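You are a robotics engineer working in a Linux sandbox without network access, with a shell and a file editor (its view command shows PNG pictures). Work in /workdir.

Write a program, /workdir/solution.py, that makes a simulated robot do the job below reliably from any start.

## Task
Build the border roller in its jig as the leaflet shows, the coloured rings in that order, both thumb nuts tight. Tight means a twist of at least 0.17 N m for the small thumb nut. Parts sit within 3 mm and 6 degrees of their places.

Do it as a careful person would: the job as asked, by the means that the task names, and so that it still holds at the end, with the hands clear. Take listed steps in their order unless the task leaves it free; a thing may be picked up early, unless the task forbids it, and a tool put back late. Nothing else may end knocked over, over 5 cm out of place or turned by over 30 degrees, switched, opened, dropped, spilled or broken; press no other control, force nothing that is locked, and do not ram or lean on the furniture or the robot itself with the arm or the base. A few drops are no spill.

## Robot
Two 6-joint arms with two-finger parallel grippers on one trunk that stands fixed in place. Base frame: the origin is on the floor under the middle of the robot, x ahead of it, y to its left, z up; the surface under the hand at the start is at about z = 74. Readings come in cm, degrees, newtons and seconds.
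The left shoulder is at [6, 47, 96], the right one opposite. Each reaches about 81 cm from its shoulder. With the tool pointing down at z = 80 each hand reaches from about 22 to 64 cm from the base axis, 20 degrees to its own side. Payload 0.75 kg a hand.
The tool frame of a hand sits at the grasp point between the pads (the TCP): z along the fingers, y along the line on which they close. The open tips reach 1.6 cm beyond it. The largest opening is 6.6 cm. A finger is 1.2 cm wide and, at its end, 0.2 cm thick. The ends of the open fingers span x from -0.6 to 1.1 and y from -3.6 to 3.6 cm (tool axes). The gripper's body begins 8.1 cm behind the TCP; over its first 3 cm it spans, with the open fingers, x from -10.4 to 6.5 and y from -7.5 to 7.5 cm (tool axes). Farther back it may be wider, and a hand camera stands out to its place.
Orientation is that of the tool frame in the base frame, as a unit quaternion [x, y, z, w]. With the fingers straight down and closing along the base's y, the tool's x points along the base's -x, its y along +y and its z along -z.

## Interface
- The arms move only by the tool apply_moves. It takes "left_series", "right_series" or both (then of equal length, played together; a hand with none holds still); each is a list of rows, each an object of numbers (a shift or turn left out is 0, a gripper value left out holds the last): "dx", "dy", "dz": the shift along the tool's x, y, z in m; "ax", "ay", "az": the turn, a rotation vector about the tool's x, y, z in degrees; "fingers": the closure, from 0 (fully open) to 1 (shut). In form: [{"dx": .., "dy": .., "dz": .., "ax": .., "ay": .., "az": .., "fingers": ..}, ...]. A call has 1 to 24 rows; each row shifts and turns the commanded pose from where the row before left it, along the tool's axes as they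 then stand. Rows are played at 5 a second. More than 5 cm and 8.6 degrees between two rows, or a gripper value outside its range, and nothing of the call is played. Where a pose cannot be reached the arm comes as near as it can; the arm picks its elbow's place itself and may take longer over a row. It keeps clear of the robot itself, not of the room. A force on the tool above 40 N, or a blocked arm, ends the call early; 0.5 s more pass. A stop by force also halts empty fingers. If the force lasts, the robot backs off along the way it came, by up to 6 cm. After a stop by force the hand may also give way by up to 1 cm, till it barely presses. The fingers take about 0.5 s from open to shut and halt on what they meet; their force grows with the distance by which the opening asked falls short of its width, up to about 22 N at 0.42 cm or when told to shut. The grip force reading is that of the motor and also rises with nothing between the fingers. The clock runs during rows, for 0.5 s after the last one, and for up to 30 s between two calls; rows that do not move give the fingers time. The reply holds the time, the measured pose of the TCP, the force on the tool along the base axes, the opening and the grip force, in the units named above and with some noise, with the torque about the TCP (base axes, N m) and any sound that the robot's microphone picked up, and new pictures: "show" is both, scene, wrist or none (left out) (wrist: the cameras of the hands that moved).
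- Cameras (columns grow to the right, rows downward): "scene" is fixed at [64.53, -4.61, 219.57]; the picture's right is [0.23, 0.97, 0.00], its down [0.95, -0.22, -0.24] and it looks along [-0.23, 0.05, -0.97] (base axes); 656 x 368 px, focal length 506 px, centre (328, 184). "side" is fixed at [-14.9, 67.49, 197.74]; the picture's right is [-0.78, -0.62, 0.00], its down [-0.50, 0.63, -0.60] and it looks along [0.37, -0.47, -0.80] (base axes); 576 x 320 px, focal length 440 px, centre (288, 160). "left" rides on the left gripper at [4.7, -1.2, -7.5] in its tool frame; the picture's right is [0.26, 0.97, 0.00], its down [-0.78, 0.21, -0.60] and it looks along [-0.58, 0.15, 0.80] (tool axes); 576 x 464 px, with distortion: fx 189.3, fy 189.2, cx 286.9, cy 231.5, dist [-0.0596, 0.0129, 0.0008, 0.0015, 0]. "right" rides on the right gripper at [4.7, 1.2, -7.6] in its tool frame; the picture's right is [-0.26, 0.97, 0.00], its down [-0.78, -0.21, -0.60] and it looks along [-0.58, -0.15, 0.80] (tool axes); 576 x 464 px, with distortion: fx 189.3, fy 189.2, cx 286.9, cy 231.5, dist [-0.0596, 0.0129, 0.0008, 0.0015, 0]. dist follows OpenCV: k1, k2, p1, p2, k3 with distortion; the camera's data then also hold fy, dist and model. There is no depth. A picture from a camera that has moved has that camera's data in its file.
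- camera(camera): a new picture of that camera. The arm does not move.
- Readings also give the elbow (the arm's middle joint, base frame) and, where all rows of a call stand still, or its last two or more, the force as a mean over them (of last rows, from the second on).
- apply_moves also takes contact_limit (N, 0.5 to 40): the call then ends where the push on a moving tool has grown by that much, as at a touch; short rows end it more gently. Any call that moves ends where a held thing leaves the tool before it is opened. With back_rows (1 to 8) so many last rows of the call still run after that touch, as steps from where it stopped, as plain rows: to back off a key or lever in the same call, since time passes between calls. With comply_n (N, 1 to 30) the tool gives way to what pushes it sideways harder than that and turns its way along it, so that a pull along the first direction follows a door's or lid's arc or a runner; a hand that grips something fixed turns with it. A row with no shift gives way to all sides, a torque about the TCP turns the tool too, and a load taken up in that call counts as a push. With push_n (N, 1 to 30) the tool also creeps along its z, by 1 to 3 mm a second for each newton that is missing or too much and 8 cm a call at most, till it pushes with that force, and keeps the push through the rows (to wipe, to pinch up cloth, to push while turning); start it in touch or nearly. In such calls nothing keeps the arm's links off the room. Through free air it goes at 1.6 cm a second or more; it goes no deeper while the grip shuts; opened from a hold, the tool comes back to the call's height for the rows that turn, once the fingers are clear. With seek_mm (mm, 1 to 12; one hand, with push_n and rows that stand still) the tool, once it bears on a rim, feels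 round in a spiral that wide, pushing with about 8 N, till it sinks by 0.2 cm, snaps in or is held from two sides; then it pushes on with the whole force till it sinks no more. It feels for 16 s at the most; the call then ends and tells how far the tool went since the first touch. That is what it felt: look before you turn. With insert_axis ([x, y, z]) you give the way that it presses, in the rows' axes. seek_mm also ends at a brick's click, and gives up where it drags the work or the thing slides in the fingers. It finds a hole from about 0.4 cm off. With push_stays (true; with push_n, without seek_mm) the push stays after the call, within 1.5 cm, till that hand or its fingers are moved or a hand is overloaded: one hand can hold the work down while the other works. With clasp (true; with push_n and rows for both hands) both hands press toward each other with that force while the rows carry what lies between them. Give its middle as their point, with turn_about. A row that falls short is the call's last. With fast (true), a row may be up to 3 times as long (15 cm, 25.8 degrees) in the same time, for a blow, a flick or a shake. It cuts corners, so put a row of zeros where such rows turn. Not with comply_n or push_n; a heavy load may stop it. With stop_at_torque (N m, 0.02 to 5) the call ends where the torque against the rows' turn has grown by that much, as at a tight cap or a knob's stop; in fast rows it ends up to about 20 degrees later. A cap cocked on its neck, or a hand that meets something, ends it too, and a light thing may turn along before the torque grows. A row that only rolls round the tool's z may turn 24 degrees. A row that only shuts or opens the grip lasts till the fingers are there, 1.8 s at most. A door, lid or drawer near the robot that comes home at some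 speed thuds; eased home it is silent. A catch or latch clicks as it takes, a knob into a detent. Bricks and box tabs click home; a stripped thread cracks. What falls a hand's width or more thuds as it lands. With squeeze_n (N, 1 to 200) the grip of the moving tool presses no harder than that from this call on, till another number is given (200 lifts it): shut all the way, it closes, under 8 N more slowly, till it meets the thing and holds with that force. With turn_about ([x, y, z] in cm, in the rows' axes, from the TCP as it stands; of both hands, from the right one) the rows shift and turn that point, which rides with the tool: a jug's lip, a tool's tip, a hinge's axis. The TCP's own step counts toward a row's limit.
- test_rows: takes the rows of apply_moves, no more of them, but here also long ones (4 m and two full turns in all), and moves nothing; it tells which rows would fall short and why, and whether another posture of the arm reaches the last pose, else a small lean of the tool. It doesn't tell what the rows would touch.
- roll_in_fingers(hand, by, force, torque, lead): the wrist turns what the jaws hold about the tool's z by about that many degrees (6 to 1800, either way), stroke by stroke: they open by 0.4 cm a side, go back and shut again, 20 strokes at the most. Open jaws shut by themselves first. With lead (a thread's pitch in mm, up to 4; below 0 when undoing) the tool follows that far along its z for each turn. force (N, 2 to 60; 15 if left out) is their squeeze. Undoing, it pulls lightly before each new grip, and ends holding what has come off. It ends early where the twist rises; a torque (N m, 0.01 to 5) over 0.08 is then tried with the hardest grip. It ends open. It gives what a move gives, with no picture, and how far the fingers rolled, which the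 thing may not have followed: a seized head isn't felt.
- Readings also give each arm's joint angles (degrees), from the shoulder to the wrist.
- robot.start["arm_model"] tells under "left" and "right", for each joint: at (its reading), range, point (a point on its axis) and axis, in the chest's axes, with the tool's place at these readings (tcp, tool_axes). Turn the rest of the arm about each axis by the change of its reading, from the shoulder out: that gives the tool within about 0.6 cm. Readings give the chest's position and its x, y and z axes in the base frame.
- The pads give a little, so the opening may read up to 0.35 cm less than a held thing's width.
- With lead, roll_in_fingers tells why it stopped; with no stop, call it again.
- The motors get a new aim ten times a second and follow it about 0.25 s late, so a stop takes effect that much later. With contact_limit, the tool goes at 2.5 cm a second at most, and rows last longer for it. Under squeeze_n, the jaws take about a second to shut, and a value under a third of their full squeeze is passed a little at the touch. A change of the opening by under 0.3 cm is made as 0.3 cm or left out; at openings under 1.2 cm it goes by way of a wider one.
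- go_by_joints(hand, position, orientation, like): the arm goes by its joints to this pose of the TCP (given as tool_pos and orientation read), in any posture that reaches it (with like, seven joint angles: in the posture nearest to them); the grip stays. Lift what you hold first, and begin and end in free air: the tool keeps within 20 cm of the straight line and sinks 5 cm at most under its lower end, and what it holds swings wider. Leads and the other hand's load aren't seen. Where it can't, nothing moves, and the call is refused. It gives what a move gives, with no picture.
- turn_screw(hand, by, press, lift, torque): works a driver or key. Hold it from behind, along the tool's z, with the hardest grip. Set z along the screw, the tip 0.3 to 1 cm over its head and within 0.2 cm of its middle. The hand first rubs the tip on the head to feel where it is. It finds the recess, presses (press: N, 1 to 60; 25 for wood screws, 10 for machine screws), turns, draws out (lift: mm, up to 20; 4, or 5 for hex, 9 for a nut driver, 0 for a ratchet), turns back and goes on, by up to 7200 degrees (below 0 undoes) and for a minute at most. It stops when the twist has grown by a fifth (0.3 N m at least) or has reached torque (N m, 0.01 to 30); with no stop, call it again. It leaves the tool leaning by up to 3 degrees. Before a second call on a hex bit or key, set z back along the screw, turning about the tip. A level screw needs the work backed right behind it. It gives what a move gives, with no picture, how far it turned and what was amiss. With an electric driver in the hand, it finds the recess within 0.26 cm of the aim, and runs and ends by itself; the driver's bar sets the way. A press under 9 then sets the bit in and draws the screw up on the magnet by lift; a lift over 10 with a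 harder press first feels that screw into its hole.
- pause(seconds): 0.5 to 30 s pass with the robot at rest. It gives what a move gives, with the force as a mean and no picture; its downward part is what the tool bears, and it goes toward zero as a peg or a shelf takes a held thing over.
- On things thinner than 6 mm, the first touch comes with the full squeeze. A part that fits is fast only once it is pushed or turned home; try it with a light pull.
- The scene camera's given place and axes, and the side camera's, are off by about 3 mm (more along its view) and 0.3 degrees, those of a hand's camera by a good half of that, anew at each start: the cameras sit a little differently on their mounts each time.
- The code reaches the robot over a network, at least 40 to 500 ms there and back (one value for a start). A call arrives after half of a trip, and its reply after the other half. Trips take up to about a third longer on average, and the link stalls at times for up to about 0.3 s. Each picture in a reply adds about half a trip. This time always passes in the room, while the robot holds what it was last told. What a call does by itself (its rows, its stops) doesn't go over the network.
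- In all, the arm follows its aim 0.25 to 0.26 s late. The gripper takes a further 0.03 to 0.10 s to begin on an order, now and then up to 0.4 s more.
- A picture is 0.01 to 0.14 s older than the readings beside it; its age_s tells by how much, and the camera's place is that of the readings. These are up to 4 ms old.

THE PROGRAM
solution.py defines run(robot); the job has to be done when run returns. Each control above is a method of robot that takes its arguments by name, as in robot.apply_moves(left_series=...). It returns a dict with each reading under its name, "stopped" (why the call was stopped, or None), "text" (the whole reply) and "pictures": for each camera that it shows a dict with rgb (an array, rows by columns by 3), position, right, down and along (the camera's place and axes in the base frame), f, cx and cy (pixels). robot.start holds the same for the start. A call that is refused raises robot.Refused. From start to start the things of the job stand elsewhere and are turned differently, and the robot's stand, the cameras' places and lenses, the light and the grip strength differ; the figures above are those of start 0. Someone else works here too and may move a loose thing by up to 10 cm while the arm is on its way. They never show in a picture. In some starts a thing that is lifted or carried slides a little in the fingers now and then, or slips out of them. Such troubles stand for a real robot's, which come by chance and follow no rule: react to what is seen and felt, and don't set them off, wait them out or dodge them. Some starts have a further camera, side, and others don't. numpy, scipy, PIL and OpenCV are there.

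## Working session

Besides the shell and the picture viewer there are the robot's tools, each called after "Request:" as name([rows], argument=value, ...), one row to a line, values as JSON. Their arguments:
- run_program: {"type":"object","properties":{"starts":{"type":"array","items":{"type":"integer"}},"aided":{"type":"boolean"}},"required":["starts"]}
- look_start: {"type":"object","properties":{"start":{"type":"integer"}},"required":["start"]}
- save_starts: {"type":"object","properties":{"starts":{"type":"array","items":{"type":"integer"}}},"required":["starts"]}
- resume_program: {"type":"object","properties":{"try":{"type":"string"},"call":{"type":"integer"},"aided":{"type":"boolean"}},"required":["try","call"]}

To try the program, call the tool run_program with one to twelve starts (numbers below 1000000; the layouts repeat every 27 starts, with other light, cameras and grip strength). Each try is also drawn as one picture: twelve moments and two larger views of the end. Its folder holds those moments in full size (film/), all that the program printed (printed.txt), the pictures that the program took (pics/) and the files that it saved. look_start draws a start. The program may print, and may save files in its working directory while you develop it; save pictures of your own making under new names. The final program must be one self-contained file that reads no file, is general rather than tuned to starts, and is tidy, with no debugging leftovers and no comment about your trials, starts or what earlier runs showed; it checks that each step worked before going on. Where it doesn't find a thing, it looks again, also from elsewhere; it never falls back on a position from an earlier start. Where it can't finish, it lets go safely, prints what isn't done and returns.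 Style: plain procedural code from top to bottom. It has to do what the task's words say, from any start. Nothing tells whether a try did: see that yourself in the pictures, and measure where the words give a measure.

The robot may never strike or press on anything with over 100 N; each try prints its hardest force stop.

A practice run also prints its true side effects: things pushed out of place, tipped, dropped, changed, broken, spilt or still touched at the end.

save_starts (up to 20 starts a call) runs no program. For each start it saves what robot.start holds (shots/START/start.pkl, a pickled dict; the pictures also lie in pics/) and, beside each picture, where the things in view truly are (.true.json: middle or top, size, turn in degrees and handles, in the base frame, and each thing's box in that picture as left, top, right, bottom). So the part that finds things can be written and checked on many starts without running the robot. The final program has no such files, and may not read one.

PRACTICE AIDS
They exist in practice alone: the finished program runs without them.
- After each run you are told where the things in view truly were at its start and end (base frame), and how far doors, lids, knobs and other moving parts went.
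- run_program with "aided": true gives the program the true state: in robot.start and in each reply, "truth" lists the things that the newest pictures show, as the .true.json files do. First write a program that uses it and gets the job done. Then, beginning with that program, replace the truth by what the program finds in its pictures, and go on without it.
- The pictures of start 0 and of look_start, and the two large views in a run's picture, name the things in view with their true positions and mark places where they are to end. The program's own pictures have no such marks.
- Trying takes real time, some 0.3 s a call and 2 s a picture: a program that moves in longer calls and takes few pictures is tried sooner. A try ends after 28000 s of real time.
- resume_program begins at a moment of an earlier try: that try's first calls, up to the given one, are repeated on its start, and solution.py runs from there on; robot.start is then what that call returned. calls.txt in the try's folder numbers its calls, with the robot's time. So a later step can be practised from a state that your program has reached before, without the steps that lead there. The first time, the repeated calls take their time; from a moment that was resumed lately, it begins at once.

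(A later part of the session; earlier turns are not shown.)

```bash
cd /workdir; ls; wc -l src/*.py; diff -r src src_040 | head -300
```

```text
__pycache__
build.sh
dev.py
dims.py
e1.py
e10.py
e2.py
e3.py
e4.py
e5.py
e6.py
e7.py
e8.py
e9.py
ed.py
errs.pkl
ev.py
kin0.py
lint.py
loc0.pkl
mos.py
off.py
oh.py
ov.py
p1.py
p2.py
p3.py
p4.py
p5.py
p6.py
p7.py
p8.py
p9.py
pics
pl.sh
runs
shots
solution.py
solution_040.py
src
src_033
src_039
src_040
src_old1
src_pre_tidy
start0
sv.py
t1.py
t10.py
t11.py
t12.py
t13.py
t14.py
t15.py
t16.py
t17.py
t18.py
t19.py
t2.py
t20.py
t21.py
t22.py
t23.py
t24.py
t25.py
t26.py
t27.py
t28.py
t29.py
t3.py
t30.py
t31.py
t32.py
t33.py
t34.py
t35.py
t36.py
t37.py
t38.py
t39.py
t4.py
t40.py
t41.py
t42.py
t43.py
t44.py
t45.py
t46.py
t47.py
t48.py
t49.py
t5.py
t50.py
t51.py
t52.py
t53.py
t54.py
t55.py
t56.py
t57.py
t58.pkl
t58.py
t59.py
t6.py
t60.py
t61.py
t62.py
t63.py
t64.py
t65.py
t66.py
t67.py
t68.py
t69.py
t7.py
t70.py
t8.py
t9.py
tr.py
v
   139 src/a_kin.py
   162 src/b_edge.py
   393 src/c_see.py
   130 src/d_arm.py
   232 src/e_move.py
   119 src/f_survey.py
   178 src/g_work.py
   337 src/h_handle.py
   177 src/i_stack.py
    90 src/j_nuts.py
    92 src/k_main.py
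    28 src/x_body.py
    44 src/x_exp.py
    38 src/x_flip.py
    14 src/x_hand.py
     3 src/x_res.py
     2 src/x_run.py
    86 src/x_survey.py
    48 src/x_topple.py
    58 src/x_topple2.py
    51 src/x_topple3.py
    73 src/z_dev.py
  2494 total
diff -r src/c_see.py src_040/c_see.py
37,38d36
< # Turns a nut over and leaves its knurled head in the same place.
< TURN_OVER = pose(rot(EY, 180), 1.8 * EZ)
231,234d228
< def on_head(T):
<     return T[2, 2] < -0.6
< 
< 
249,251c243,244
<         T = shifted(T, steps[np.argmax(total), :3])
<         found.append((total.max() / (count + 20) * brass_weight(views[0], kind, T), T))
<     starts = [*known] + [T for _, T in found[:len(known)] + sorted(found, key=lambda f: -f[0])[:10]]
---
>         found.append((total.max() / (count + 20), shifted(T, steps[np.argmax(total), :3])))
>     starts = [*known] + [T for _, T in sorted(found, key=lambda f: -f[0])[:10]]
253c246
<     return max(fits, key=lambda f: (f[1] + 0.04 * sum(f[0][:3, 2] @ T[:3, 2] for T in known)) * brass_weight(views[0], kind, f[0]))
---
>     return max(fits, key=lambda f: f[1] + 0.02 * sum(f[0][:3, 2] @ T[:3, 2] for T in known))
368,393d360
< 
< 
< def brass_weight(view, kind, T):
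<     """Weighs a nut's pose by how far yellow fills it, since the knurls give edges for many a wrong pose; 1 for other parts."""
<     if kind != 'nut':
<         return 1.0
<     rims = [(shape['centre'], outline([shape], shape['centre'], 0.4)[0]) for shape in KINDS['nut']['shapes'][:2]]
<     points = np.concatenate([centre + share * (rim - centre) for centre, rim in rims for share in (0.6, 0.85)])
<     colour, seen = sample(view, apply(T, points)[None])
<     yellow = np.clip(((colour - wood_colour(view)) @ [0, 1, -1] - 0.08) / 0.15, 0, 1)
<     return ((yellow * seen).sum() / (seen.sum() + 1)) ** 2 + 0.02
< 
< 
< def right_way_round(view, kind, T, match, others):
<     """A fitted pose and its match; a nut's hub is put at the near end if the bore's dark mouth stands out from the head."""
<     sight = unit(apply(T, 0.9 * EZ) - view['T'][:3, 3])
<     if kind != 'nut' or abs(sight @ T[:3, 2]) < 0.35:
<         return T, match
<     T = T @ TURN_OVER if sight @ T[:3, 2] > 0 else T
<     flush, proud = [sample(view, lattice(T @ pose(p=z * EZ), (0.2, 0.2), 0.1))[0].mean() for z in (1.4, 1.8)]
<     if proud > flush - 0.2:
<         return T, match
<     T = T @ TURN_OVER
<     drop = (resting(kind, T[:2, 3], 0)[2, 3] + 1.4 - T[2, 3]) * on_head(T)
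<     T, again = fit([view], KINDS[kind]['shapes'], shifted(T, sight * drop / sight[2]), (0.3, 0.3, 0.1, 0.3, 0.3, 0.3), others)
<     return T, max(match, again)
diff -r src/h_handle.py src_040/h_handle.py
63,67d62
< def head_grasps():
<     """Grasps on a nut that stands on its head, each with its flaw; they slant so that it can be laid on its side."""
<     return [(TURN_OVER @ shifted(G, 0.12 * EZ), flaw) for G, flaw in top_grasps('nut', (48, 54))]
< 
< 
78c73
<     options = head_grasps() if on_head(T) else side_grasps(kind, T) if fallen(T) else top_grasps(kind, leans)
---
>     options = side_grasps(kind, T) if fallen(T) else top_grasps(kind, leans)
197c192
<     """Pose and match of a loose part at or near its last place, on its foot, fallen over or on its head."""
---
>     """Pose and match of a loose part at or near its last place, on its foot or fallen over."""
203c198
<     best, aslant = right_way_round(view, kind, *best, others), bool(abs(part['T'][2, 2]) < 0.95)
---
>     aslant = bool(part['T'][2, 2] < 0.95)
205,207c200,201
<         T, match = right_way_round(view, kind, *fit_fallen([view], kind, xy, others, [part['T']] * aslant), others)
<         gain = match * brass_weight(view, kind, T) - best[1] * brass_weight(view, kind, best[0])
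<         best = (T, match) if (gain > 0.03 if aslant else gain > 0.12 and match > 0.42) else best
---
>         T, match = fit_fallen([view], kind, xy, others, [part['T']] * aslant)
>         best = (T, match) if match > (best[1] + 0.03 if aslant else max(best[1] + 0.12, 0.42)) else best
243c237
<     if on_head(part['T']) or not fallen(part['T']):
---
>     if not fallen(part['T']):
Only in src: x_flip.py
```

```bash
cd /workdir; cat src/a_kin.py src/b_edge.py src/c_see.py
```

```text
"""Builds the border roller in its jig and tightens both thumb nuts.

The hand cameras first measure the arms' own errors against the board and find the parts by colour and outline.
Each part is then taken, measured in the fingers, threaded on in the leaflet's order and checked on its seat.
Lengths are in cm and angles in degrees; poses are 4 x 4 matrices in the base frame unless told otherwise.
"""
from itertools import chain, takewhile

import cv2
import numpy as np
from scipy.spatial import ConvexHull
from scipy.spatial.transform import Rotation

EX, EY, EZ = np.eye(3)
SIDE = {'left': 1, 'right': -1}
UPPER_ARM = np.array([5.955, 0.0, 30.0])
FOREARM = 30.0
HAND = 19.99
JOINT_LOW = np.array([-170, -100, 24, -165, 8, -170.0])
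JOINT_HIGH = np.array([170, 69.5, 165, 165, 122, 170.0])
# What is known during a run: the robot, the poses of board, jig and frame, the parts, and the state of each arm.
S = {}


# ---------------------------------------------------------------- geometry

def rot(axis, degrees):
    return cv2.Rodrigues(np.asarray(axis, float) * np.radians(degrees))[0]


def rotvec(R):
    return np.degrees(Rotation.from_matrix(R).as_rotvec())


def pose(R=np.eye(3), p=(0, 0, 0)):
    T = np.eye(4)
    T[:3, :3], T[:3, 3] = R, p
    return T


def inv(T):
    return np.linalg.inv(T)


def squared(T):
    """The pose T with its axes made exactly square to each other."""
    u, _, vt = np.linalg.svd(T[:3, :3])
    return pose(u @ vt, T[:3, 3])


def apply(T, points):
    return np.asarray(points, float) @ T[:3, :3].T + T[:3, 3]


def shifted(T, by):
    return pose(T[:3, :3], T[:3, 3] + by)


def unit(v):
    return v / np.maximum(np.linalg.norm(v, axis=-1, keepdims=True), 1e-9)


def wrap(angle, period=360.0):
    return (angle + period / 2) % period - period / 2


def leaning(heading, lean):
    """Tool orientation with level jaws whose fingers lean from straight down toward a heading."""
    return rot(EZ, heading) @ rot(EY, 180 - lean)


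def heading_of(T):
    return np.degrees(np.arctan2(-T[0, 1], T[1, 1]))


def like_before(T, before, period):
    """The pose T turned about its own axis, as far as that changes nothing, to be nearest to an earlier one."""
    x = T[:3, :3].T @ before[:3, 0]
    turn = np.degrees(np.arctan2(x[1], x[0]))
    return T @ pose(rot(EZ, turn - wrap(turn, period) if period else turn))


def corners(x, y, z):
    return np.array([(a, b, c) for a in x for b in y for c in z], float)


def shoulder(hand):
    return np.array([6.0, 47.0 * SIDE[hand], 96.0])


def azimuth(hand, place):
    return np.degrees(np.arctan2(place[1] - shoulder(hand)[1], place[0] - shoulder(hand)[0]))


def links(hand, q):
    """Elbow, wrist and tool pose at the joint angles q."""
    s = SIDE[hand]
    R = rot(EZ, -s * q[0]) @ rot(EY, q[1])
    elbow = shoulder(hand) + R @ UPPER_ARM
    R = R @ rot(EY, q[2])
    wrist = elbow + FOREARM * R[:, 2]
    R = R @ rot(EZ, -s * q[3]) @ rot(EY, q[4]) @ rot(EZ, -s * q[5])
    return elbow, wrist, pose(R, wrist + HAND * R[:, 2])


def fk(hand, q):
    return links(hand, q)[2]


def ik(hand, T):
    """Joint angles (elbow up) for a tool pose, or None beyond the arm's length."""
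    s = SIDE[hand]
    w = T[:3, 3] - HAND * T[:3, 2] - shoulder(hand)
    upper = np.linalg.norm(UPPER_ARM)
    crank = np.degrees(np.arctan2(UPPER_ARM[0], UPPER_ARM[2]))
    c = (w @ w - upper ** 2 - FOREARM ** 2) / (2 * upper * FOREARM)
    if abs(c) > 1:
        return None
    bend = np.arccos(c)
    heading = np.degrees(np.arctan2(w[1], w[0]))
    q1 = np.degrees(np.arctan2(np.hypot(w[0], w[1]), w[2]) - np.arctan2(FOREARM * np.sin(bend), upper + FOREARM * c)) - crank
    q2 = np.degrees(bend) + crank
    M = (rot(EZ, heading) @ rot(EY, q1 + q2)).T @ T[:3, :3]
    q3, q4, q5 = np.degrees([np.arctan2(M[1, 2], M[0, 2]), np.arccos(np.clip(M[2, 2], -1, 1)), np.arctan2(M[2, 1], -M[2, 0])])
    return np.array([-s * heading, q1, q2, -s * q3, q4, -s * q5])


def read_joints(hand, reply):
    """Joint angles that fit all the readings of an arm, finer than the rounded angles alone."""
    q0 = np.delete(np.array(reply[hand + '_joint angles'], float), 2)
    R = Rotation.from_quat(reply[hand + '_orientation']).as_matrix()

    def misfit(q):
        elbow, _, T = links(hand, q)
        return np.concatenate([(q - q0) / 0.035, (T[:3, 3] - reply[hand + '_tool_pos']) / 0.007,
                               (elbow - reply[hand + '_elbow']) / 0.012, rotvec(T[:3, :3] @ R.T) / 0.07])
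    r = misfit(q0)
    J = np.stack([(misfit(q0 + 0.01 * e) - r) / 0.01 for e in np.eye(6)], 1)
    return q0 - np.linalg.lstsq(J, r, rcond=None)[0]


# ---------------------------------------------------------------- cameras

def camera_pose(picture):
    return squared(pose(np.stack([picture['right'], picture['down'], picture['along']], 1), picture['position']))


def to_pixels(view, c):
    """Pixels of points given in the camera's axes."""
    z = np.maximum(c[..., 2], 0.05)
    x, y = c[..., 0] / z, c[..., 1] / z
    k1, k2, p1, p2, k3 = view['dist']
    r = np.minimum(x * x + y * y, 9.0)
    g = 1 + r * (k1 + r * (k2 + r * k3))
    x, y = x * g + 2 * p1 * x * y + p2 * (r + 2 * x * x), y * g + p1 * (r + 2 * y * y) + 2 * p2 * x * y
    return np.stack([x * view['K'][0, 0] + view['K'][0, 2], y * view['K'][1, 1] + view['K'][1, 2]], -1)


def project(view, points):
    return to_pixels(view, apply(inv(view['T']), points))


def in_picture(view, c, margin=4):
    uv = to_pixels(view, c)
    h, w = view['rgb'].shape[:2]
    inside = (uv[..., 0] > margin) & (uv[..., 0] < w - 1 - margin) & (uv[..., 1] > margin) & (uv[..., 1] < h - 1 - margin)
    return inside & (c[..., 2] > 1) & (np.hypot(c[..., 0], c[..., 1]) < 2.2 * c[..., 2])


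def make_view(picture, T):
    K = np.array([[picture['f'], 0, picture['cx']], [0, picture.get('fy', picture['f']), picture['cy']], [0, 0, 1.0]])
    rgb = np.asarray(picture['rgb'])[..., :3]
    return {'rgb': rgb, 'img': cv2.GaussianBlur(rgb.astype(np.float32), (0, 0), 0.6), 'K': K, 'T': T,
            'dist': np.array(picture.get('dist', np.zeros(5)), float), 'fingers': []}


# ---------------------------------------------------------------- shapes and their edges

def box(x, y, z, hole=False):
    """An upright box from its ranges in x, y and z."""
    r = np.array([x, y, z], float)
    return {'round': False, 'hole': hole, 'centre': r.mean(1), 'half': (r[:, 1] - r[:, 0]) / 2}


def cylinder(radius, z, at=(0, 0), hole=False):
    return {'round': True, 'hole': hole, 'centre': np.array([at[0], at[1], (z[0] + z[1]) / 2]),
            'half': np.array([radius, radius, (z[1] - z[0]) / 2])}


def crossing(shape, start, way, grow):
    """From where to where the lines start + t * way run inside a shape that is grown by a margin."""
    o, half = start - shape['centre'], shape['half'] + grow
    way = np.where(np.abs(way) < 1e-9, 1e-9, way)
    a, b = (-half - o) / way, (half - o) / way
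    t0, t1 = np.minimum(a, b), np.maximum(a, b)
    if not shape['round']:
        return t0.max(1), t1.min(1)
    A, B = (way[:, :2] ** 2).sum(1), (o[:, :2] * way[:, :2]).sum(1)
    disc = B * B - A * ((o[:, :2] ** 2).sum(1) - half[0] ** 2)
    root = np.sqrt(np.maximum(disc, 0))
    return np.maximum((-B - root) / A, t0[:, 2]), np.where(disc > 0, np.minimum((-B + root) / A, t1[:, 2]), -1e9)


def blocked(shapes, points, eye, grow):
    """Which lines of sight from points to the eye a body hides; all in the body's axes."""
    way = eye - points
    holes = [crossing(s, points, way, 0.02) for s in shapes if s['hole']] if grow < 0 else []
    hidden = np.zeros(len(points), bool)
    for shape in shapes:
        if not shape['hole']:
            t0, t1 = crossing(shape, points, way, grow)
            t0, t1 = np.maximum(t0, 0), np.minimum(t1, 1)
            hit = t1 > t0
            for h0, h1 in holes:
                hit &= ~((h0 <= t0) & (h1 >= t1))
            hidden |= hit
    return hidden


def behind_fingers(view, c):
    """Which points, given in the camera's axes, the fingers of its hand hide."""
    hidden = np.zeros(len(c), bool)
    for planes in view['fingers']:
        slope = c @ planes[:, :3].T
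        t = -planes[:, 3] / np.where(np.abs(slope) < 1e-9, 1e-9, slope)
        hidden |= np.where(slope < 0, t, 0).max(1) < np.where(slope > 0, t, 1).min(1).clip(max=1)
    return hidden


def outline(shapes, eye, spacing):
    """Points and directions along all edges of a body as an eye would meet them."""
    points, ways = [], []

    def line(a, b):
        length = np.linalg.norm(b - a)
        end = min(0.3, 0.8 * spacing / length)
        t = np.linspace(end, 1 - end, int(np.clip(length / spacing, 1, 60)))
        points.append(a + t[:, None] * (b - a))
        ways.append(np.tile((b - a) / length, (len(t), 1)))
    for shape in shapes:
        c, h = shape['centre'], shape['half']
        if shape['round']:
            a = np.linspace(0, 2 * np.pi, int(np.clip(2 * np.pi * h[0] / spacing, 10, 90)), endpoint=False)
            for z in (-h[2], h[2]):
                points.append(c + np.c_[h[0] * np.cos(a), h[0] * np.sin(a), np.full(len(a), z)])
                ways.append(np.c_[-np.sin(a), np.cos(a), 0 * a])
            d = (eye - c)[:2]
            if not shape['hole'] and np.linalg.norm(d) > 1.05 * h[0]:
                for a in np.arctan2(d[1], d[0]) + np.array([-1, 1]) * np.arccos(h[0] / np.linalg.norm(d)):
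                    rim = c + h[0] * np.array([np.cos(a), np.sin(a), 0])
                    line(rim - h[2] * EZ, rim + h[2] * EZ)
        else:
            for k in range(3):
                for a, b in ((1, 1), (1, -1), (-1, 1), (-1, -1)):
                    middle = c + np.roll([0, a, b], k) * h
                    line(middle - h * np.eye(3)[k], middle + h * np.eye(3)[k])
    return np.concatenate(points), np.concatenate(ways)


def visible_edges(view, shapes, Z, others=(), pixels=3.0):
    """Edge points of a body at the pose Z in the camera's axes that the camera sees: points, pixels, normals."""
    eye = inv(Z)[:3, 3]
    nearest = min(np.linalg.norm(eye - s['centre']) for s in shapes)
    points, ways = outline(shapes, eye, pixels * nearest / view['K'][0, 0])
    c = apply(Z, points)
    seen = in_picture(view, c) & ~blocked(shapes, points, eye, -0.015) & ~behind_fingers(view, c)
    for other, at in others:
        back = inv(at)
        seen &= ~blocked(other, apply(back, c), back[:3, 3], -0.015)
    points, ways, c = points[seen], ways[seen], c[seen]
    uv = to_pixels(view, c)
    along = unit(to_pixels(view, c + 0.01 * ways @ Z[:3, :3].T) - uv)
    return points, uv, along[:, ::-1] * [1, -1]


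def contrast_profiles(view, uv, normals, reach):
    """Strength of the colour step across each edge point, at offsets of half a pixel."""
    offsets = np.arange(-reach - 1, reach + 1.01, 0.5)
    along = normals[:, ::-1] * [1, -1]
    colour = 0
    for t in (-1, 0, 1):
        at = (uv[:, None] + offsets[None, :, None] * normals[:, None] + t * along[:, None]).astype(np.float32)
        colour = colour + cv2.remap(view['img'], at[..., 0], at[..., 1], cv2.INTER_CUBIC, borderMode=cv2.BORDER_REPLICATE) / 3
    step = colour[:, 2:] - colour[:, :-2]
    grey = step.mean(-1, keepdims=True)
    return offsets[1:-1], np.linalg.norm(grey + 2 * (step - grey), axis=-1)


def find_edges(view, uv, normals, reach):
    """Offset of the likeliest edge along each normal, and how far it can be trusted."""
    offsets, strength = contrast_profiles(view, uv, normals, reach)
    peak = (strength[:, 1:-1] >= strength[:, :-2]) & (strength[:, 1:-1] > strength[:, 2:])
    merit = np.sqrt(strength[:, 1:-1]) * np.exp(-0.5 * (offsets[1:-1] / (0.7 * reach)) ** 2) * peak
    i, k = np.argmax(merit, 1) + 1, np.arange(len(uv))
    a, b, c = strength[k, i - 1], strength[k, i], strength[k, i + 1]
    offset = offsets[i] + 0.5 * np.clip(0.5 * (a - c) / np.minimum(a - 2 * b + c, -1e-6), -1, 1)
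    gap = uv[None] - uv[:, None]
    across = np.abs(np.einsum('ijk,ik->ij', gap, normals))
    beside = np.abs(np.einsum('ijk,ik->ij', gap, normals[:, ::-1] * [1, -1]))
    crowded = ((across > 0.7) & (across < 2.8) & (beside < 2.0) & (np.abs(normals @ normals.T) > 0.8)).any(1)
    return offset, peak.any(1) * b ** 2 / (b ** 2 + 25) * np.where(crowded, 0.08, 1.0)


# ---------------------------------------------------------------- the things of the job

def wheel(radius, height, tone, count):
    shapes = [cylinder(radius, (0, height)), box((-1.03, 1.03), (-1.03, 1.03), (0, height), hole=True)]
    return {'shapes': shapes, 'radius': radius, 'height': height, 'hole': 1.3, 'width': 2 * radius,
            'period': 90, 'tone': tone, 'count': count}


def collar(radius, height, bore, tone):
    shapes = [cylinder(radius, (0, height)), cylinder(bore, (0, height), hole=True)]
    return {'shapes': shapes, 'radius': radius, 'height': height, 'hole': bore, 'width': 2 * radius,
            'period': 0, 'tone': tone, 'count': 2}


# A tone is the darkest and the brightest level, red over green, blue over green and the spread of these two,
# all as logarithms and measured against the wood of the board.
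STEEL = (-0.7, 0.8, -0.12, 0.22, 0.10)
KINDS = {
    'bush': collar(1.1, 0.8, 0.525, (0.05, 1.5, -0.14, 0.23, 0.11)),
    'black ring': wheel(2.65, 0.8, (-2.2, -0.6, -0.12, 0.23, 0.12), 2),
    'red ring': wheel(2.6, 1.0, (-2.5, 0.0, 0.80, 0.10, 0.28), 2),
    'yellow ring': wheel(2.6, 1.0, (-0.9, 0.8, 0.04, -0.75, 0.22), 2),
    'green ring': wheel(2.6, 1.6, (-2.0, 0.2, -0.58, -0.25, 0.20), 1),
    'core': {'shapes': [cylinder(2.2, (0, 0.5)), box((-1, 1), (-1, 1), (0.5, 8.5)), cylinder(0.525, (0, 8.5), hole=True)],
             'radius': 2.2, 'height': 0.5, 'hole': 0.0, 'width': 2.0, 'period': 90, 'tone': STEEL, 'count': 1},
    'end disc': wheel(2.2, 0.8, STEEL, 1),
    'side plate': {'shapes': [box((-1.5, 1.5), (-3.8, 3.8), (0, 0.6))]
                   + [cylinder(0.355, (0, 0.6), (0, y), hole=True) for y in (-2.37, 2.37)],
                   'radius': 1.7, 'height': 0.6, 'hole': 0.0, 'width': 3.0, 'period': 180,
                   'tone': (-1.8, 0.2, -0.55, 0.60, 0.17), 'count': 1},
    'nut': dict(collar(1.18, 1.4, 0.31, (-1.2, 1.0, 0.06, -0.50, 0.18)),
                shapes=[cylinder(1.18, (0.4, 1.4)), cylinder(0.6, (0, 0.4)), cylinder(0.31, (0, 1.4), hole=True)]),
}
FALLEN_TILTS = {'core': (20, 35, 55, 75, 98), 'nut': (90,), 'bush': (90,)}
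# Turns a nut over and leaves its knurled head in the same place.
TURN_OVER = pose(rot(EY, 180), 1.8 * EZ)
TABLE = 74.0
# The board and its jig, from the middle of the board's top; the frame, from the foot of its axle.
BOARD_HALF = np.array([16.0, 40.0])
BOARD_THICK = 0.9
BOARD = [box((-16, 16), (-40, 40), (-BOARD_THICK, 0))]
JIG = [box((-0.07, 1.96), (-3.6, 0.57), (0, 3.17)), box((5.04, 7.07), (-3.6, 0.57), (0, 3.17)),
       box((1.96, 5.04), (-3.6, -1.9), (0, 3.17)), box((1.32, 5.68), (5.78, 6.78), (0, 0.52))]
FRAME_IN_JIG = pose(p=(3.5, 4.2, 0.0))
PLATE_REST = 0.8
BASE = 0.58
SHOULDER = 10.8
THREAD_TOP = 13.1
< truncated lines 352-416 >
...v(view['T'])
    near = [(s, back @ at) for s, at in others if s is not shapes]
    points, uv, normals = visible_edges(view, shapes, back @ T, near)
    return apply(T, points), uv, normals


def edge_misfits(view, shapes, T, others, reach):
    points, uv, normals = edges_of(view, shapes, T, others)
    if len(uv) < 4:
        return np.zeros((0, 6)), np.zeros(0), np.zeros(0)
    return (slopes(view, points, uv, normals, T[:3, 3]),) + find_edges(view, uv, normals, reach)


def robust_step(J, offset, weight, gone, spread, reach):
    """The step that best closes the offsets, with outliers played down and a pull back to the first guess."""
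    step = np.zeros(J.shape[1])
    for scale in (1.0, 0.6, 0.4, 0.25, 0.25, 0.25):
        w = 2 * weight / (1 + ((offset - J @ step) / (scale * reach)) ** 2)
        step = np.linalg.solve(J.T * w @ J + np.diag(1 / spread ** 2), J.T @ (w * offset) - gone / spread ** 2)
    return step


def fit(views, shapes, T, spread, others=(), reaches=(4, 3, 2, 2), guess=None):
    """Pose of a body fitted to its edges, and the share of those edges that were found."""
    guess, match = T if guess is None else guess, 0.0
    for reach in reaches:
        J, offset, weight = map(np.concatenate, zip(*[edge_misfits(view, shapes, T, others, reach) for view in views]))
        step = robust_step(J, offset, weight, between(guess, T), np.array(spread, float), reach)
        T = nudged(T, step)
        match = (weight * np.exp(-0.5 * ((offset - J @ step) / 0.6) ** 2)).sum() / (len(weight) + 8)
    return T, match


def shift_scores(view, shapes, T, steps, others):
    """How many of a body's edge points each of many small steps lays on edges of a picture, and out of how many."""
    points, uv, normals = edges_of(view, shapes, T, others)
    if not len(uv):
        return np.zeros(len(steps)), 0
    moves = steps @ slopes(view, points, uv, normals, T[:3, 3]).T
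    offsets, strength = contrast_profiles(view, uv, normals, int(np.clip(np.abs(moves).max(), 4, 25)) + 1)
    merit = strength / (strength + 12)
    merit = merit - merit.mean(1, keepdims=True)
    at = np.clip(np.rint((moves - offsets[0]) * 2).astype(int), 0, len(offsets) - 1)
    return merit[np.arange(len(uv)), at].sum(1), len(uv)


def best_shift(views, shapes, starts, steps, others=()):
    """The pose, out of some starts and many small steps from each, that lays a body best on the pictures' edges."""
    best = (-1.0, None)
    for T in starts:
        total, count = map(sum, zip(*[shift_scores(view, shapes, T, steps, others) for view in views]))
        best = max(best, (total.max() / (count + 8), nudged(T, steps[np.argmax(total)])), key=lambda b: b[0])
    return best[1]


def shifts(reach, step, heights=(0,)):
    span = np.arange(-reach, reach + step / 2, step)
    return np.array([(x, y, z, 0, 0, 0) for x in span for y in span for z in heights], float)


def weakest_match(view, shapes, T, others):
    """The share of a body's edges that is found at a pose, among those that run in the worst direction for it."""
    _, uv, normals = edges_of(view, shapes, T, others)
    if len(uv) < 4:
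        return 0.0
    offset, weight = find_edges(view, uv, normals, 2)
    facing = np.cos(np.arctan2(normals[:, 1], normals[:, 0]) - np.arange(6)[:, None] * np.pi / 6) ** 4
    return (facing @ (weight * np.exp(-0.5 * (offset / 0.8) ** 2)) / (facing.sum(1) + 2)).min()


def balanced(views, shapes, T, match, others):
    """A fitted pose and its match, marked down where the edges that were found all run one way."""
    return T, min(match, 1.6 * np.mean([weakest_match(view, shapes, T, others) for view in views]))


def fit_loose(views, kind, xy, others, reach=0.6):
    """Pose of a loose part that lies near a place, however it is turned, and how well it matches."""
    info, beyond, fits = KINDS[kind], overhang(xy), []
    for tipped in [False] + [True] * bool(-0.6 < beyond < info['radius']):
        starts = [resting(kind, xy, yaw, tipped) for yaw in np.arange(0, max(info['period'], 1), 10)]
        heights = (0, BOARD_THICK * np.sign(beyond)) if abs(beyond) < 0.6 and not tipped else (0,)
        if kind == 'side plate':
            heights = (0, PLATE_REST)
        T = best_shift(views, info['shapes'], starts, shifts(reach, 0.1, heights), others)
        tilt = 4.0 if tipped else 0.3
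        found = fit(views, info['shapes'], T, (0.5, 0.5, 0.15, tilt, tilt, 10), others, (3, 2, 2))
        fits.append(balanced(views, info['shapes'], *found, others) if kind == 'core' else found)
    return max(fits, key=lambda f: f[1] + 0.2 * f[0][2, 2])


def edge_maps(view):
    """How much each pixel stands out as an edge, for eight directions of the edge's normal."""
    grey = view['img'].mean(-1, keepdims=True)
    gx, gy = [cv2.Sobel(2 * view['img'] - grey, cv2.CV_32F, dx, 1 - dx) / 8 for dx in (1, 0)]
    steps = np.array([np.linalg.norm(gx * np.cos(a) + gy * np.sin(a), axis=-1) for a in np.arange(8) * np.pi / 8], np.float32)
    merits = steps / (steps + np.roll(steps, 4, 0) + 12)
    return np.array([cv2.GaussianBlur(merit, (0, 0), 0.8) - cv2.GaussianBlur(merit, (0, 0), 4) for merit in merits])


def sweep_scores(view, maps, shapes, T, steps, others):
    """Like shift_scores, but coarser and for long level steps."""
    points, uv, normals = edges_of(view, shapes, T, others)
    moves = np.stack([(project(view, points + 0.1 * e) - uv) / 0.1 for e in (EX, EY)])
    at = np.clip(np.rint(uv + np.tensordot(steps[:, :2], moves, 1)).astype(int), 0, np.array(maps.shape[:0:-1]) - 1)
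    turn = np.rint(np.arctan2(normals[:, 1], normals[:, 0]) * 8 / np.pi).astype(int) % 8
    return maps[turn, at[..., 1], at[..., 0]].sum(1), len(uv)


def middle_of(kind, T):
    return apply(T, max(shape['centre'][2] + shape['half'][2] for shape in KINDS[kind]['shapes']) / 2 * EZ)


def fallen(T):
    return T[2, 2] < 0.6


def on_head(T):
    return T[2, 2] < -0.6


def lying(kind, xy, heading, tilt):
    """Pose of a part that has fallen toward a heading and has its middle at a place."""
    T = pose(rot(EZ, heading) @ rot(EY, tilt))
    T = shifted(T, np.r_[xy, 0] - middle_of(kind, T))
    return shifted(T, -heights_over_board(apply(T, outline(KINDS[kind]['shapes'], np.zeros(3), 0.5)[0])).min() * EZ)


def fit_fallen(views, kind, xy, others, known=()):
    """Pose of a part that lies on its side or leans on something near a place, and how well it matches."""
    shapes, long, maps, found = KINDS[kind]['shapes'], kind == 'core', [edge_maps(view) for view in views], []
    steps = shifts(3.6, 0.2) if long else shifts(1.2, 0.1)
    guesses = [lying(kind, xy, heading, tilt) for tilt in FALLEN_TILTS.get(kind, (25, 90)) for heading in range(0, 360, 10)]
    for T in [*known] + guesses:
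        total, count = map(sum, zip(*[sweep_scores(view, m, shapes, T, steps, others) for view, m in zip(views, maps)]))
        T = shifted(T, steps[np.argmax(total), :3])
        found.append((total.max() / (count + 20) * brass_weight(views[0], kind, T), T))
    starts = [*known] + [T for _, T in found[:len(known)] + sorted(found, key=lambda f: -f[0])[:10]]
    fits = [balanced(views, shapes, *fit(views, shapes, T, (0.5, 0.5, 0.2, 6, 6, 8), others), others) for T in starts]
    return max(fits, key=lambda f: (f[1] + 0.04 * sum(f[0][:3, 2] @ T[:3, 2] for T in known)) * brass_weight(views[0], kind, f[0]))


# ---------------------------------------------------------------- finding things by their colour

def sample(view, points):
    """Logarithms of the colours at points, and which of the points the camera sees past its fingers."""
    c = apply(inv(view['T']), points.reshape(-1, 3))
    seen = in_picture(view, c, 1)
    seen[seen] = ~behind_fingers(view, c[seen])
    uv = to_pixels(view, c).reshape(points.shape[:2] + (2,)).astype(np.float32)
    return np.log(cv2.remap(view['img'], uv[..., 0], uv[..., 1], cv2.INTER_LINEAR) + 3), seen.reshape(points.shape[:2])


def lattice(T, half, step):
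    x, y = np.meshgrid(np.arange(-half[0], half[0] + 1e-6, step), np.arange(-half[1], half[1] + 1e-6, step), indexing='ij')
    return apply(T, np.stack([x, y, 0 * x], -1))


def wood_colour(view):
    colour, seen = sample(view, lattice(S['board'], BOARD_HALF - 2, 1.0))
    colour = colour[seen] if seen.any() else colour.reshape(-1, 3)
    return np.median(colour[colour[:, 0] >= np.percentile(colour[:, 0], 40)], 0)


def likeness(colour, tone):
    dark, bright, red, blue, spread = tone
    level = colour[..., 1]
    hue = ((colour[..., 0] - level - red) ** 2 + (colour[..., 2] - level - blue) ** 2) / spread ** 2
    return np.exp(-0.5 * (hue + ((level - np.clip(level, dark, bright)) / 0.15) ** 2))


def find_board(view):
    """Pose of the board: the rectangle of its size that is warmest in colour against its surroundings."""
    step, band = 0.4, 4
    inner = np.ones(np.rint(2 * BOARD_HALF / step).astype(int), np.float32)
    inner[band:-band, band:-band] = 0
    pattern = np.pad(inner, band, constant_values=-inner.sum() / (2 * band * (sum(inner.shape) + 2 * band)))
    best = (0, None)
    for yaw in np.arange(-30, 30.1, 0.5):
        points = lattice(pose(rot(EZ, yaw), (46, 0, TABLE + BOARD_THICK)), (40, 70), step)
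        colour, seen = sample(view, points)
        warmth = seen * np.clip((np.exp(colour[..., 0]) - np.exp(colour[..., 2])) / 45, 0, 1)
        score = cv2.matchTemplate(warmth.astype(np.float32), pattern, cv2.TM_CCORR) / inner.sum()
        i, j = np.unravel_index(np.argmax(score), score.shape)
        if score[i, j] > best[0]:
            best = (score[i, j], pose(rot(EZ, yaw), (points[i, j] + points[i + len(pattern) - 1, j + pattern.shape[1] - 1]) / 2))
    return best[1] if best[0] > 0.25 else None


def colour_spots(views, kind, margin=13):
    """Places on the board or within a margin of it, best first, where the pictures show a patch of a part's colour and size."""
    info, step = KINDS[kind], 0.25
    points = lattice(S['board'], BOARD_HALF + margin, step)
    off_board = (np.abs(apply(inv(S['board']), points)[..., :2]) > BOARD_HALF + 0.5).any(-1)
    points[..., 2] += 0.8 * info['height'] + PLATE_REST * (kind == 'side plate') - BOARD_THICK * off_board
    r = np.linalg.norm(lattice(np.eye(4), (5.5, 5.5), step), axis=-1)
    gap = 4.0 if kind == 'side plate' else info['radius'] + 0.45
    inside = ((r > info['hole']) & (r < info['radius'] - 0.1)).astype(np.float32)
    around = ((r > gap) & (r < gap + 0.9)).astype(np.float32)
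    total, count = 0, 1e-3
    for view in views:
        colour, seen = sample(view, points)
        eye = view['T'][:3, 3]
        stack = [cylinder(2.7, (0, max(p['seat'][2, 3] for p in fitted()) + 1))] if fitted('core') else []
        seen[seen] = ~blocked(FRAME + HANDLE + stack, apply(inv(S['frame']), points[seen]), apply(inv(S['frame']), eye), 0.25)
        like, seen = (likeness(colour - wood_colour(view), info['tone']) * seen).astype(np.float32), seen.astype(np.float32)
        means = [cv2.filter2D(like, -1, k) / (cv2.filter2D(seen, -1, k) + 1) for k in (inside, around)]
        ray = eye - points
        sharpness = np.minimum(view['K'][0, 0] * ray[..., 2] / (ray ** 2).sum(-1) / 5, 1.5) * unit(ray)[..., 2]
        weight = sharpness ** 2 * np.clip(cv2.filter2D(seen, -1, inside / inside.sum()) * 2 - 1, 0, 1)
        total, count = total + weight * (means[0] - means[1]), count + weight
    score, spots = total / (count + 0.05), []
    score[(np.abs(apply(inv(S['frame']), points)[..., :2] - (0, -2.2)) < (2.5, 5)).all(-1)] = 0
    while len(spots) < 7 and score.max() > 0.1:
        at = points.reshape(-1, 3)[np.argmax(score)]
        spots.append((at[:2], score.max()))
        score[np.linalg.norm(points - at, axis=-1) < gap + 1] = 0
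    return spots


def closest_views(views, xy):
    at = np.r_[xy, S['board'][2, 3]]
    return sorted((v for v in views if sample(v, at[None, None])[1][0, 0]), key=lambda v: np.linalg.norm(v['T'][:3, 3] - at))[:3]


def find_parts(views, kind, others):
    """Poses of the likely parts of a kind with their merit, judged by colour and by edges."""
    found = []
    for xy, colour in colour_spots(views, kind):
        if closest_views(views, xy):
            T, match = fit_loose(closest_views(views, xy), kind, xy, others, 1.5 if kind in ('core', 'side plate') else 0.6)
            found.append((T, np.sqrt(colour) * match))
    return found


def find_fallen(views, kind, place):
    """The likeliest pose of a part that has fallen over on the board or close to it, with its merit."""
    spots = [xy for xy, _ in colour_spots(views, kind, 3.5)]
    spots += list(lattice(pose(p=place), (7, 7), 7).reshape(-1, 3)[:, :2]) * (kind == 'core')
    spots = [xy for xy in spots if overhang(xy) < 7 and closest_views(views, xy)]
    fits = [fit_fallen(closest_views(views, xy), kind, xy, bodies()) for xy in spots]
    return max((f for f in fits if overhang(f[0][:2, 3]) < 4 and unclaimed(f[0])), key=lambda f: f[1], default=(None, 0.0))


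def colour_match(view, kind, T, others):
    """How well the top of a part at a pose shows the part's colour."""
    info = KINDS[kind]
    points = lattice(pose(p=info['height'] * EZ), (3, 3), 0.12).reshape(-1, 3)
    r = np.linalg.norm(points[:, :2], axis=1)
    points = apply(T, points[(r > info['hole'] + 0.2) & (r < info['radius'] - 0.15)])
    colour, seen = sample(view, points[None])
    for shapes, at in others:
        seen &= ~blocked(shapes, apply(inv(at), points), apply(inv(at), view['T'][:3, 3]), 0.05)
    return (likeness(colour - wood_colour(view), info['tone']) * seen).sum() / (seen.sum() + 1)


def brass_weight(view, kind, T):
    """Weighs a nut's pose by how far yellow fills it, since the knurls give edges for many a wrong pose; 1 for other parts."""
    if kind != 'nut':
        return 1.0
    rims = [(shape['centre'], outline([shape], shape['centre'], 0.4)[0]) for shape in KINDS['nut']['shapes'][:2]]
    points = np.concatenate([centre + share * (rim - centre) for centre, rim in rims for share in (0.6, 0.85)])
    colour, seen = sample(view, apply(T, points)[None])
    yellow = np.clip(((colour - wood_colour(view)) @ [0, 1, -1] - 0.08) / 0.15, 0, 1)
    return ((yellow * seen).sum() / (seen.sum() + 1)) ** 2 + 0.02


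def right_way_round(view, kind, T, match, others):
    """A fitted pose and its match; a nut's hub is put at the near end if the bore's dark mouth stands out from the head."""
    sight = unit(apply(T, 0.9 * EZ) - view['T'][:3, 3])
    if kind != 'nut' or abs(sight @ T[:3, 2]) < 0.35:
        return T, match
    T = T @ TURN_OVER if sight @ T[:3, 2] > 0 else T
    flush, proud = [sample(view, lattice(T @ pose(p=z * EZ), (0.2, 0.2), 0.1))[0].mean() for z in (1.4, 1.8)]
    if proud > flush - 0.2:
        return T, match
    T = T @ TURN_OVER
    drop = (resting(kind, T[:2, 3], 0)[2, 3] + 1.4 - T[2, 3]) * on_head(T)
    T, again = fit([view], KINDS[kind]['shapes'], shifted(T, sight * drop / sight[2]), (0.3, 0.3, 0.1, 0.3, 0.3, 0.3), others)
    return T, max(match, again)
```

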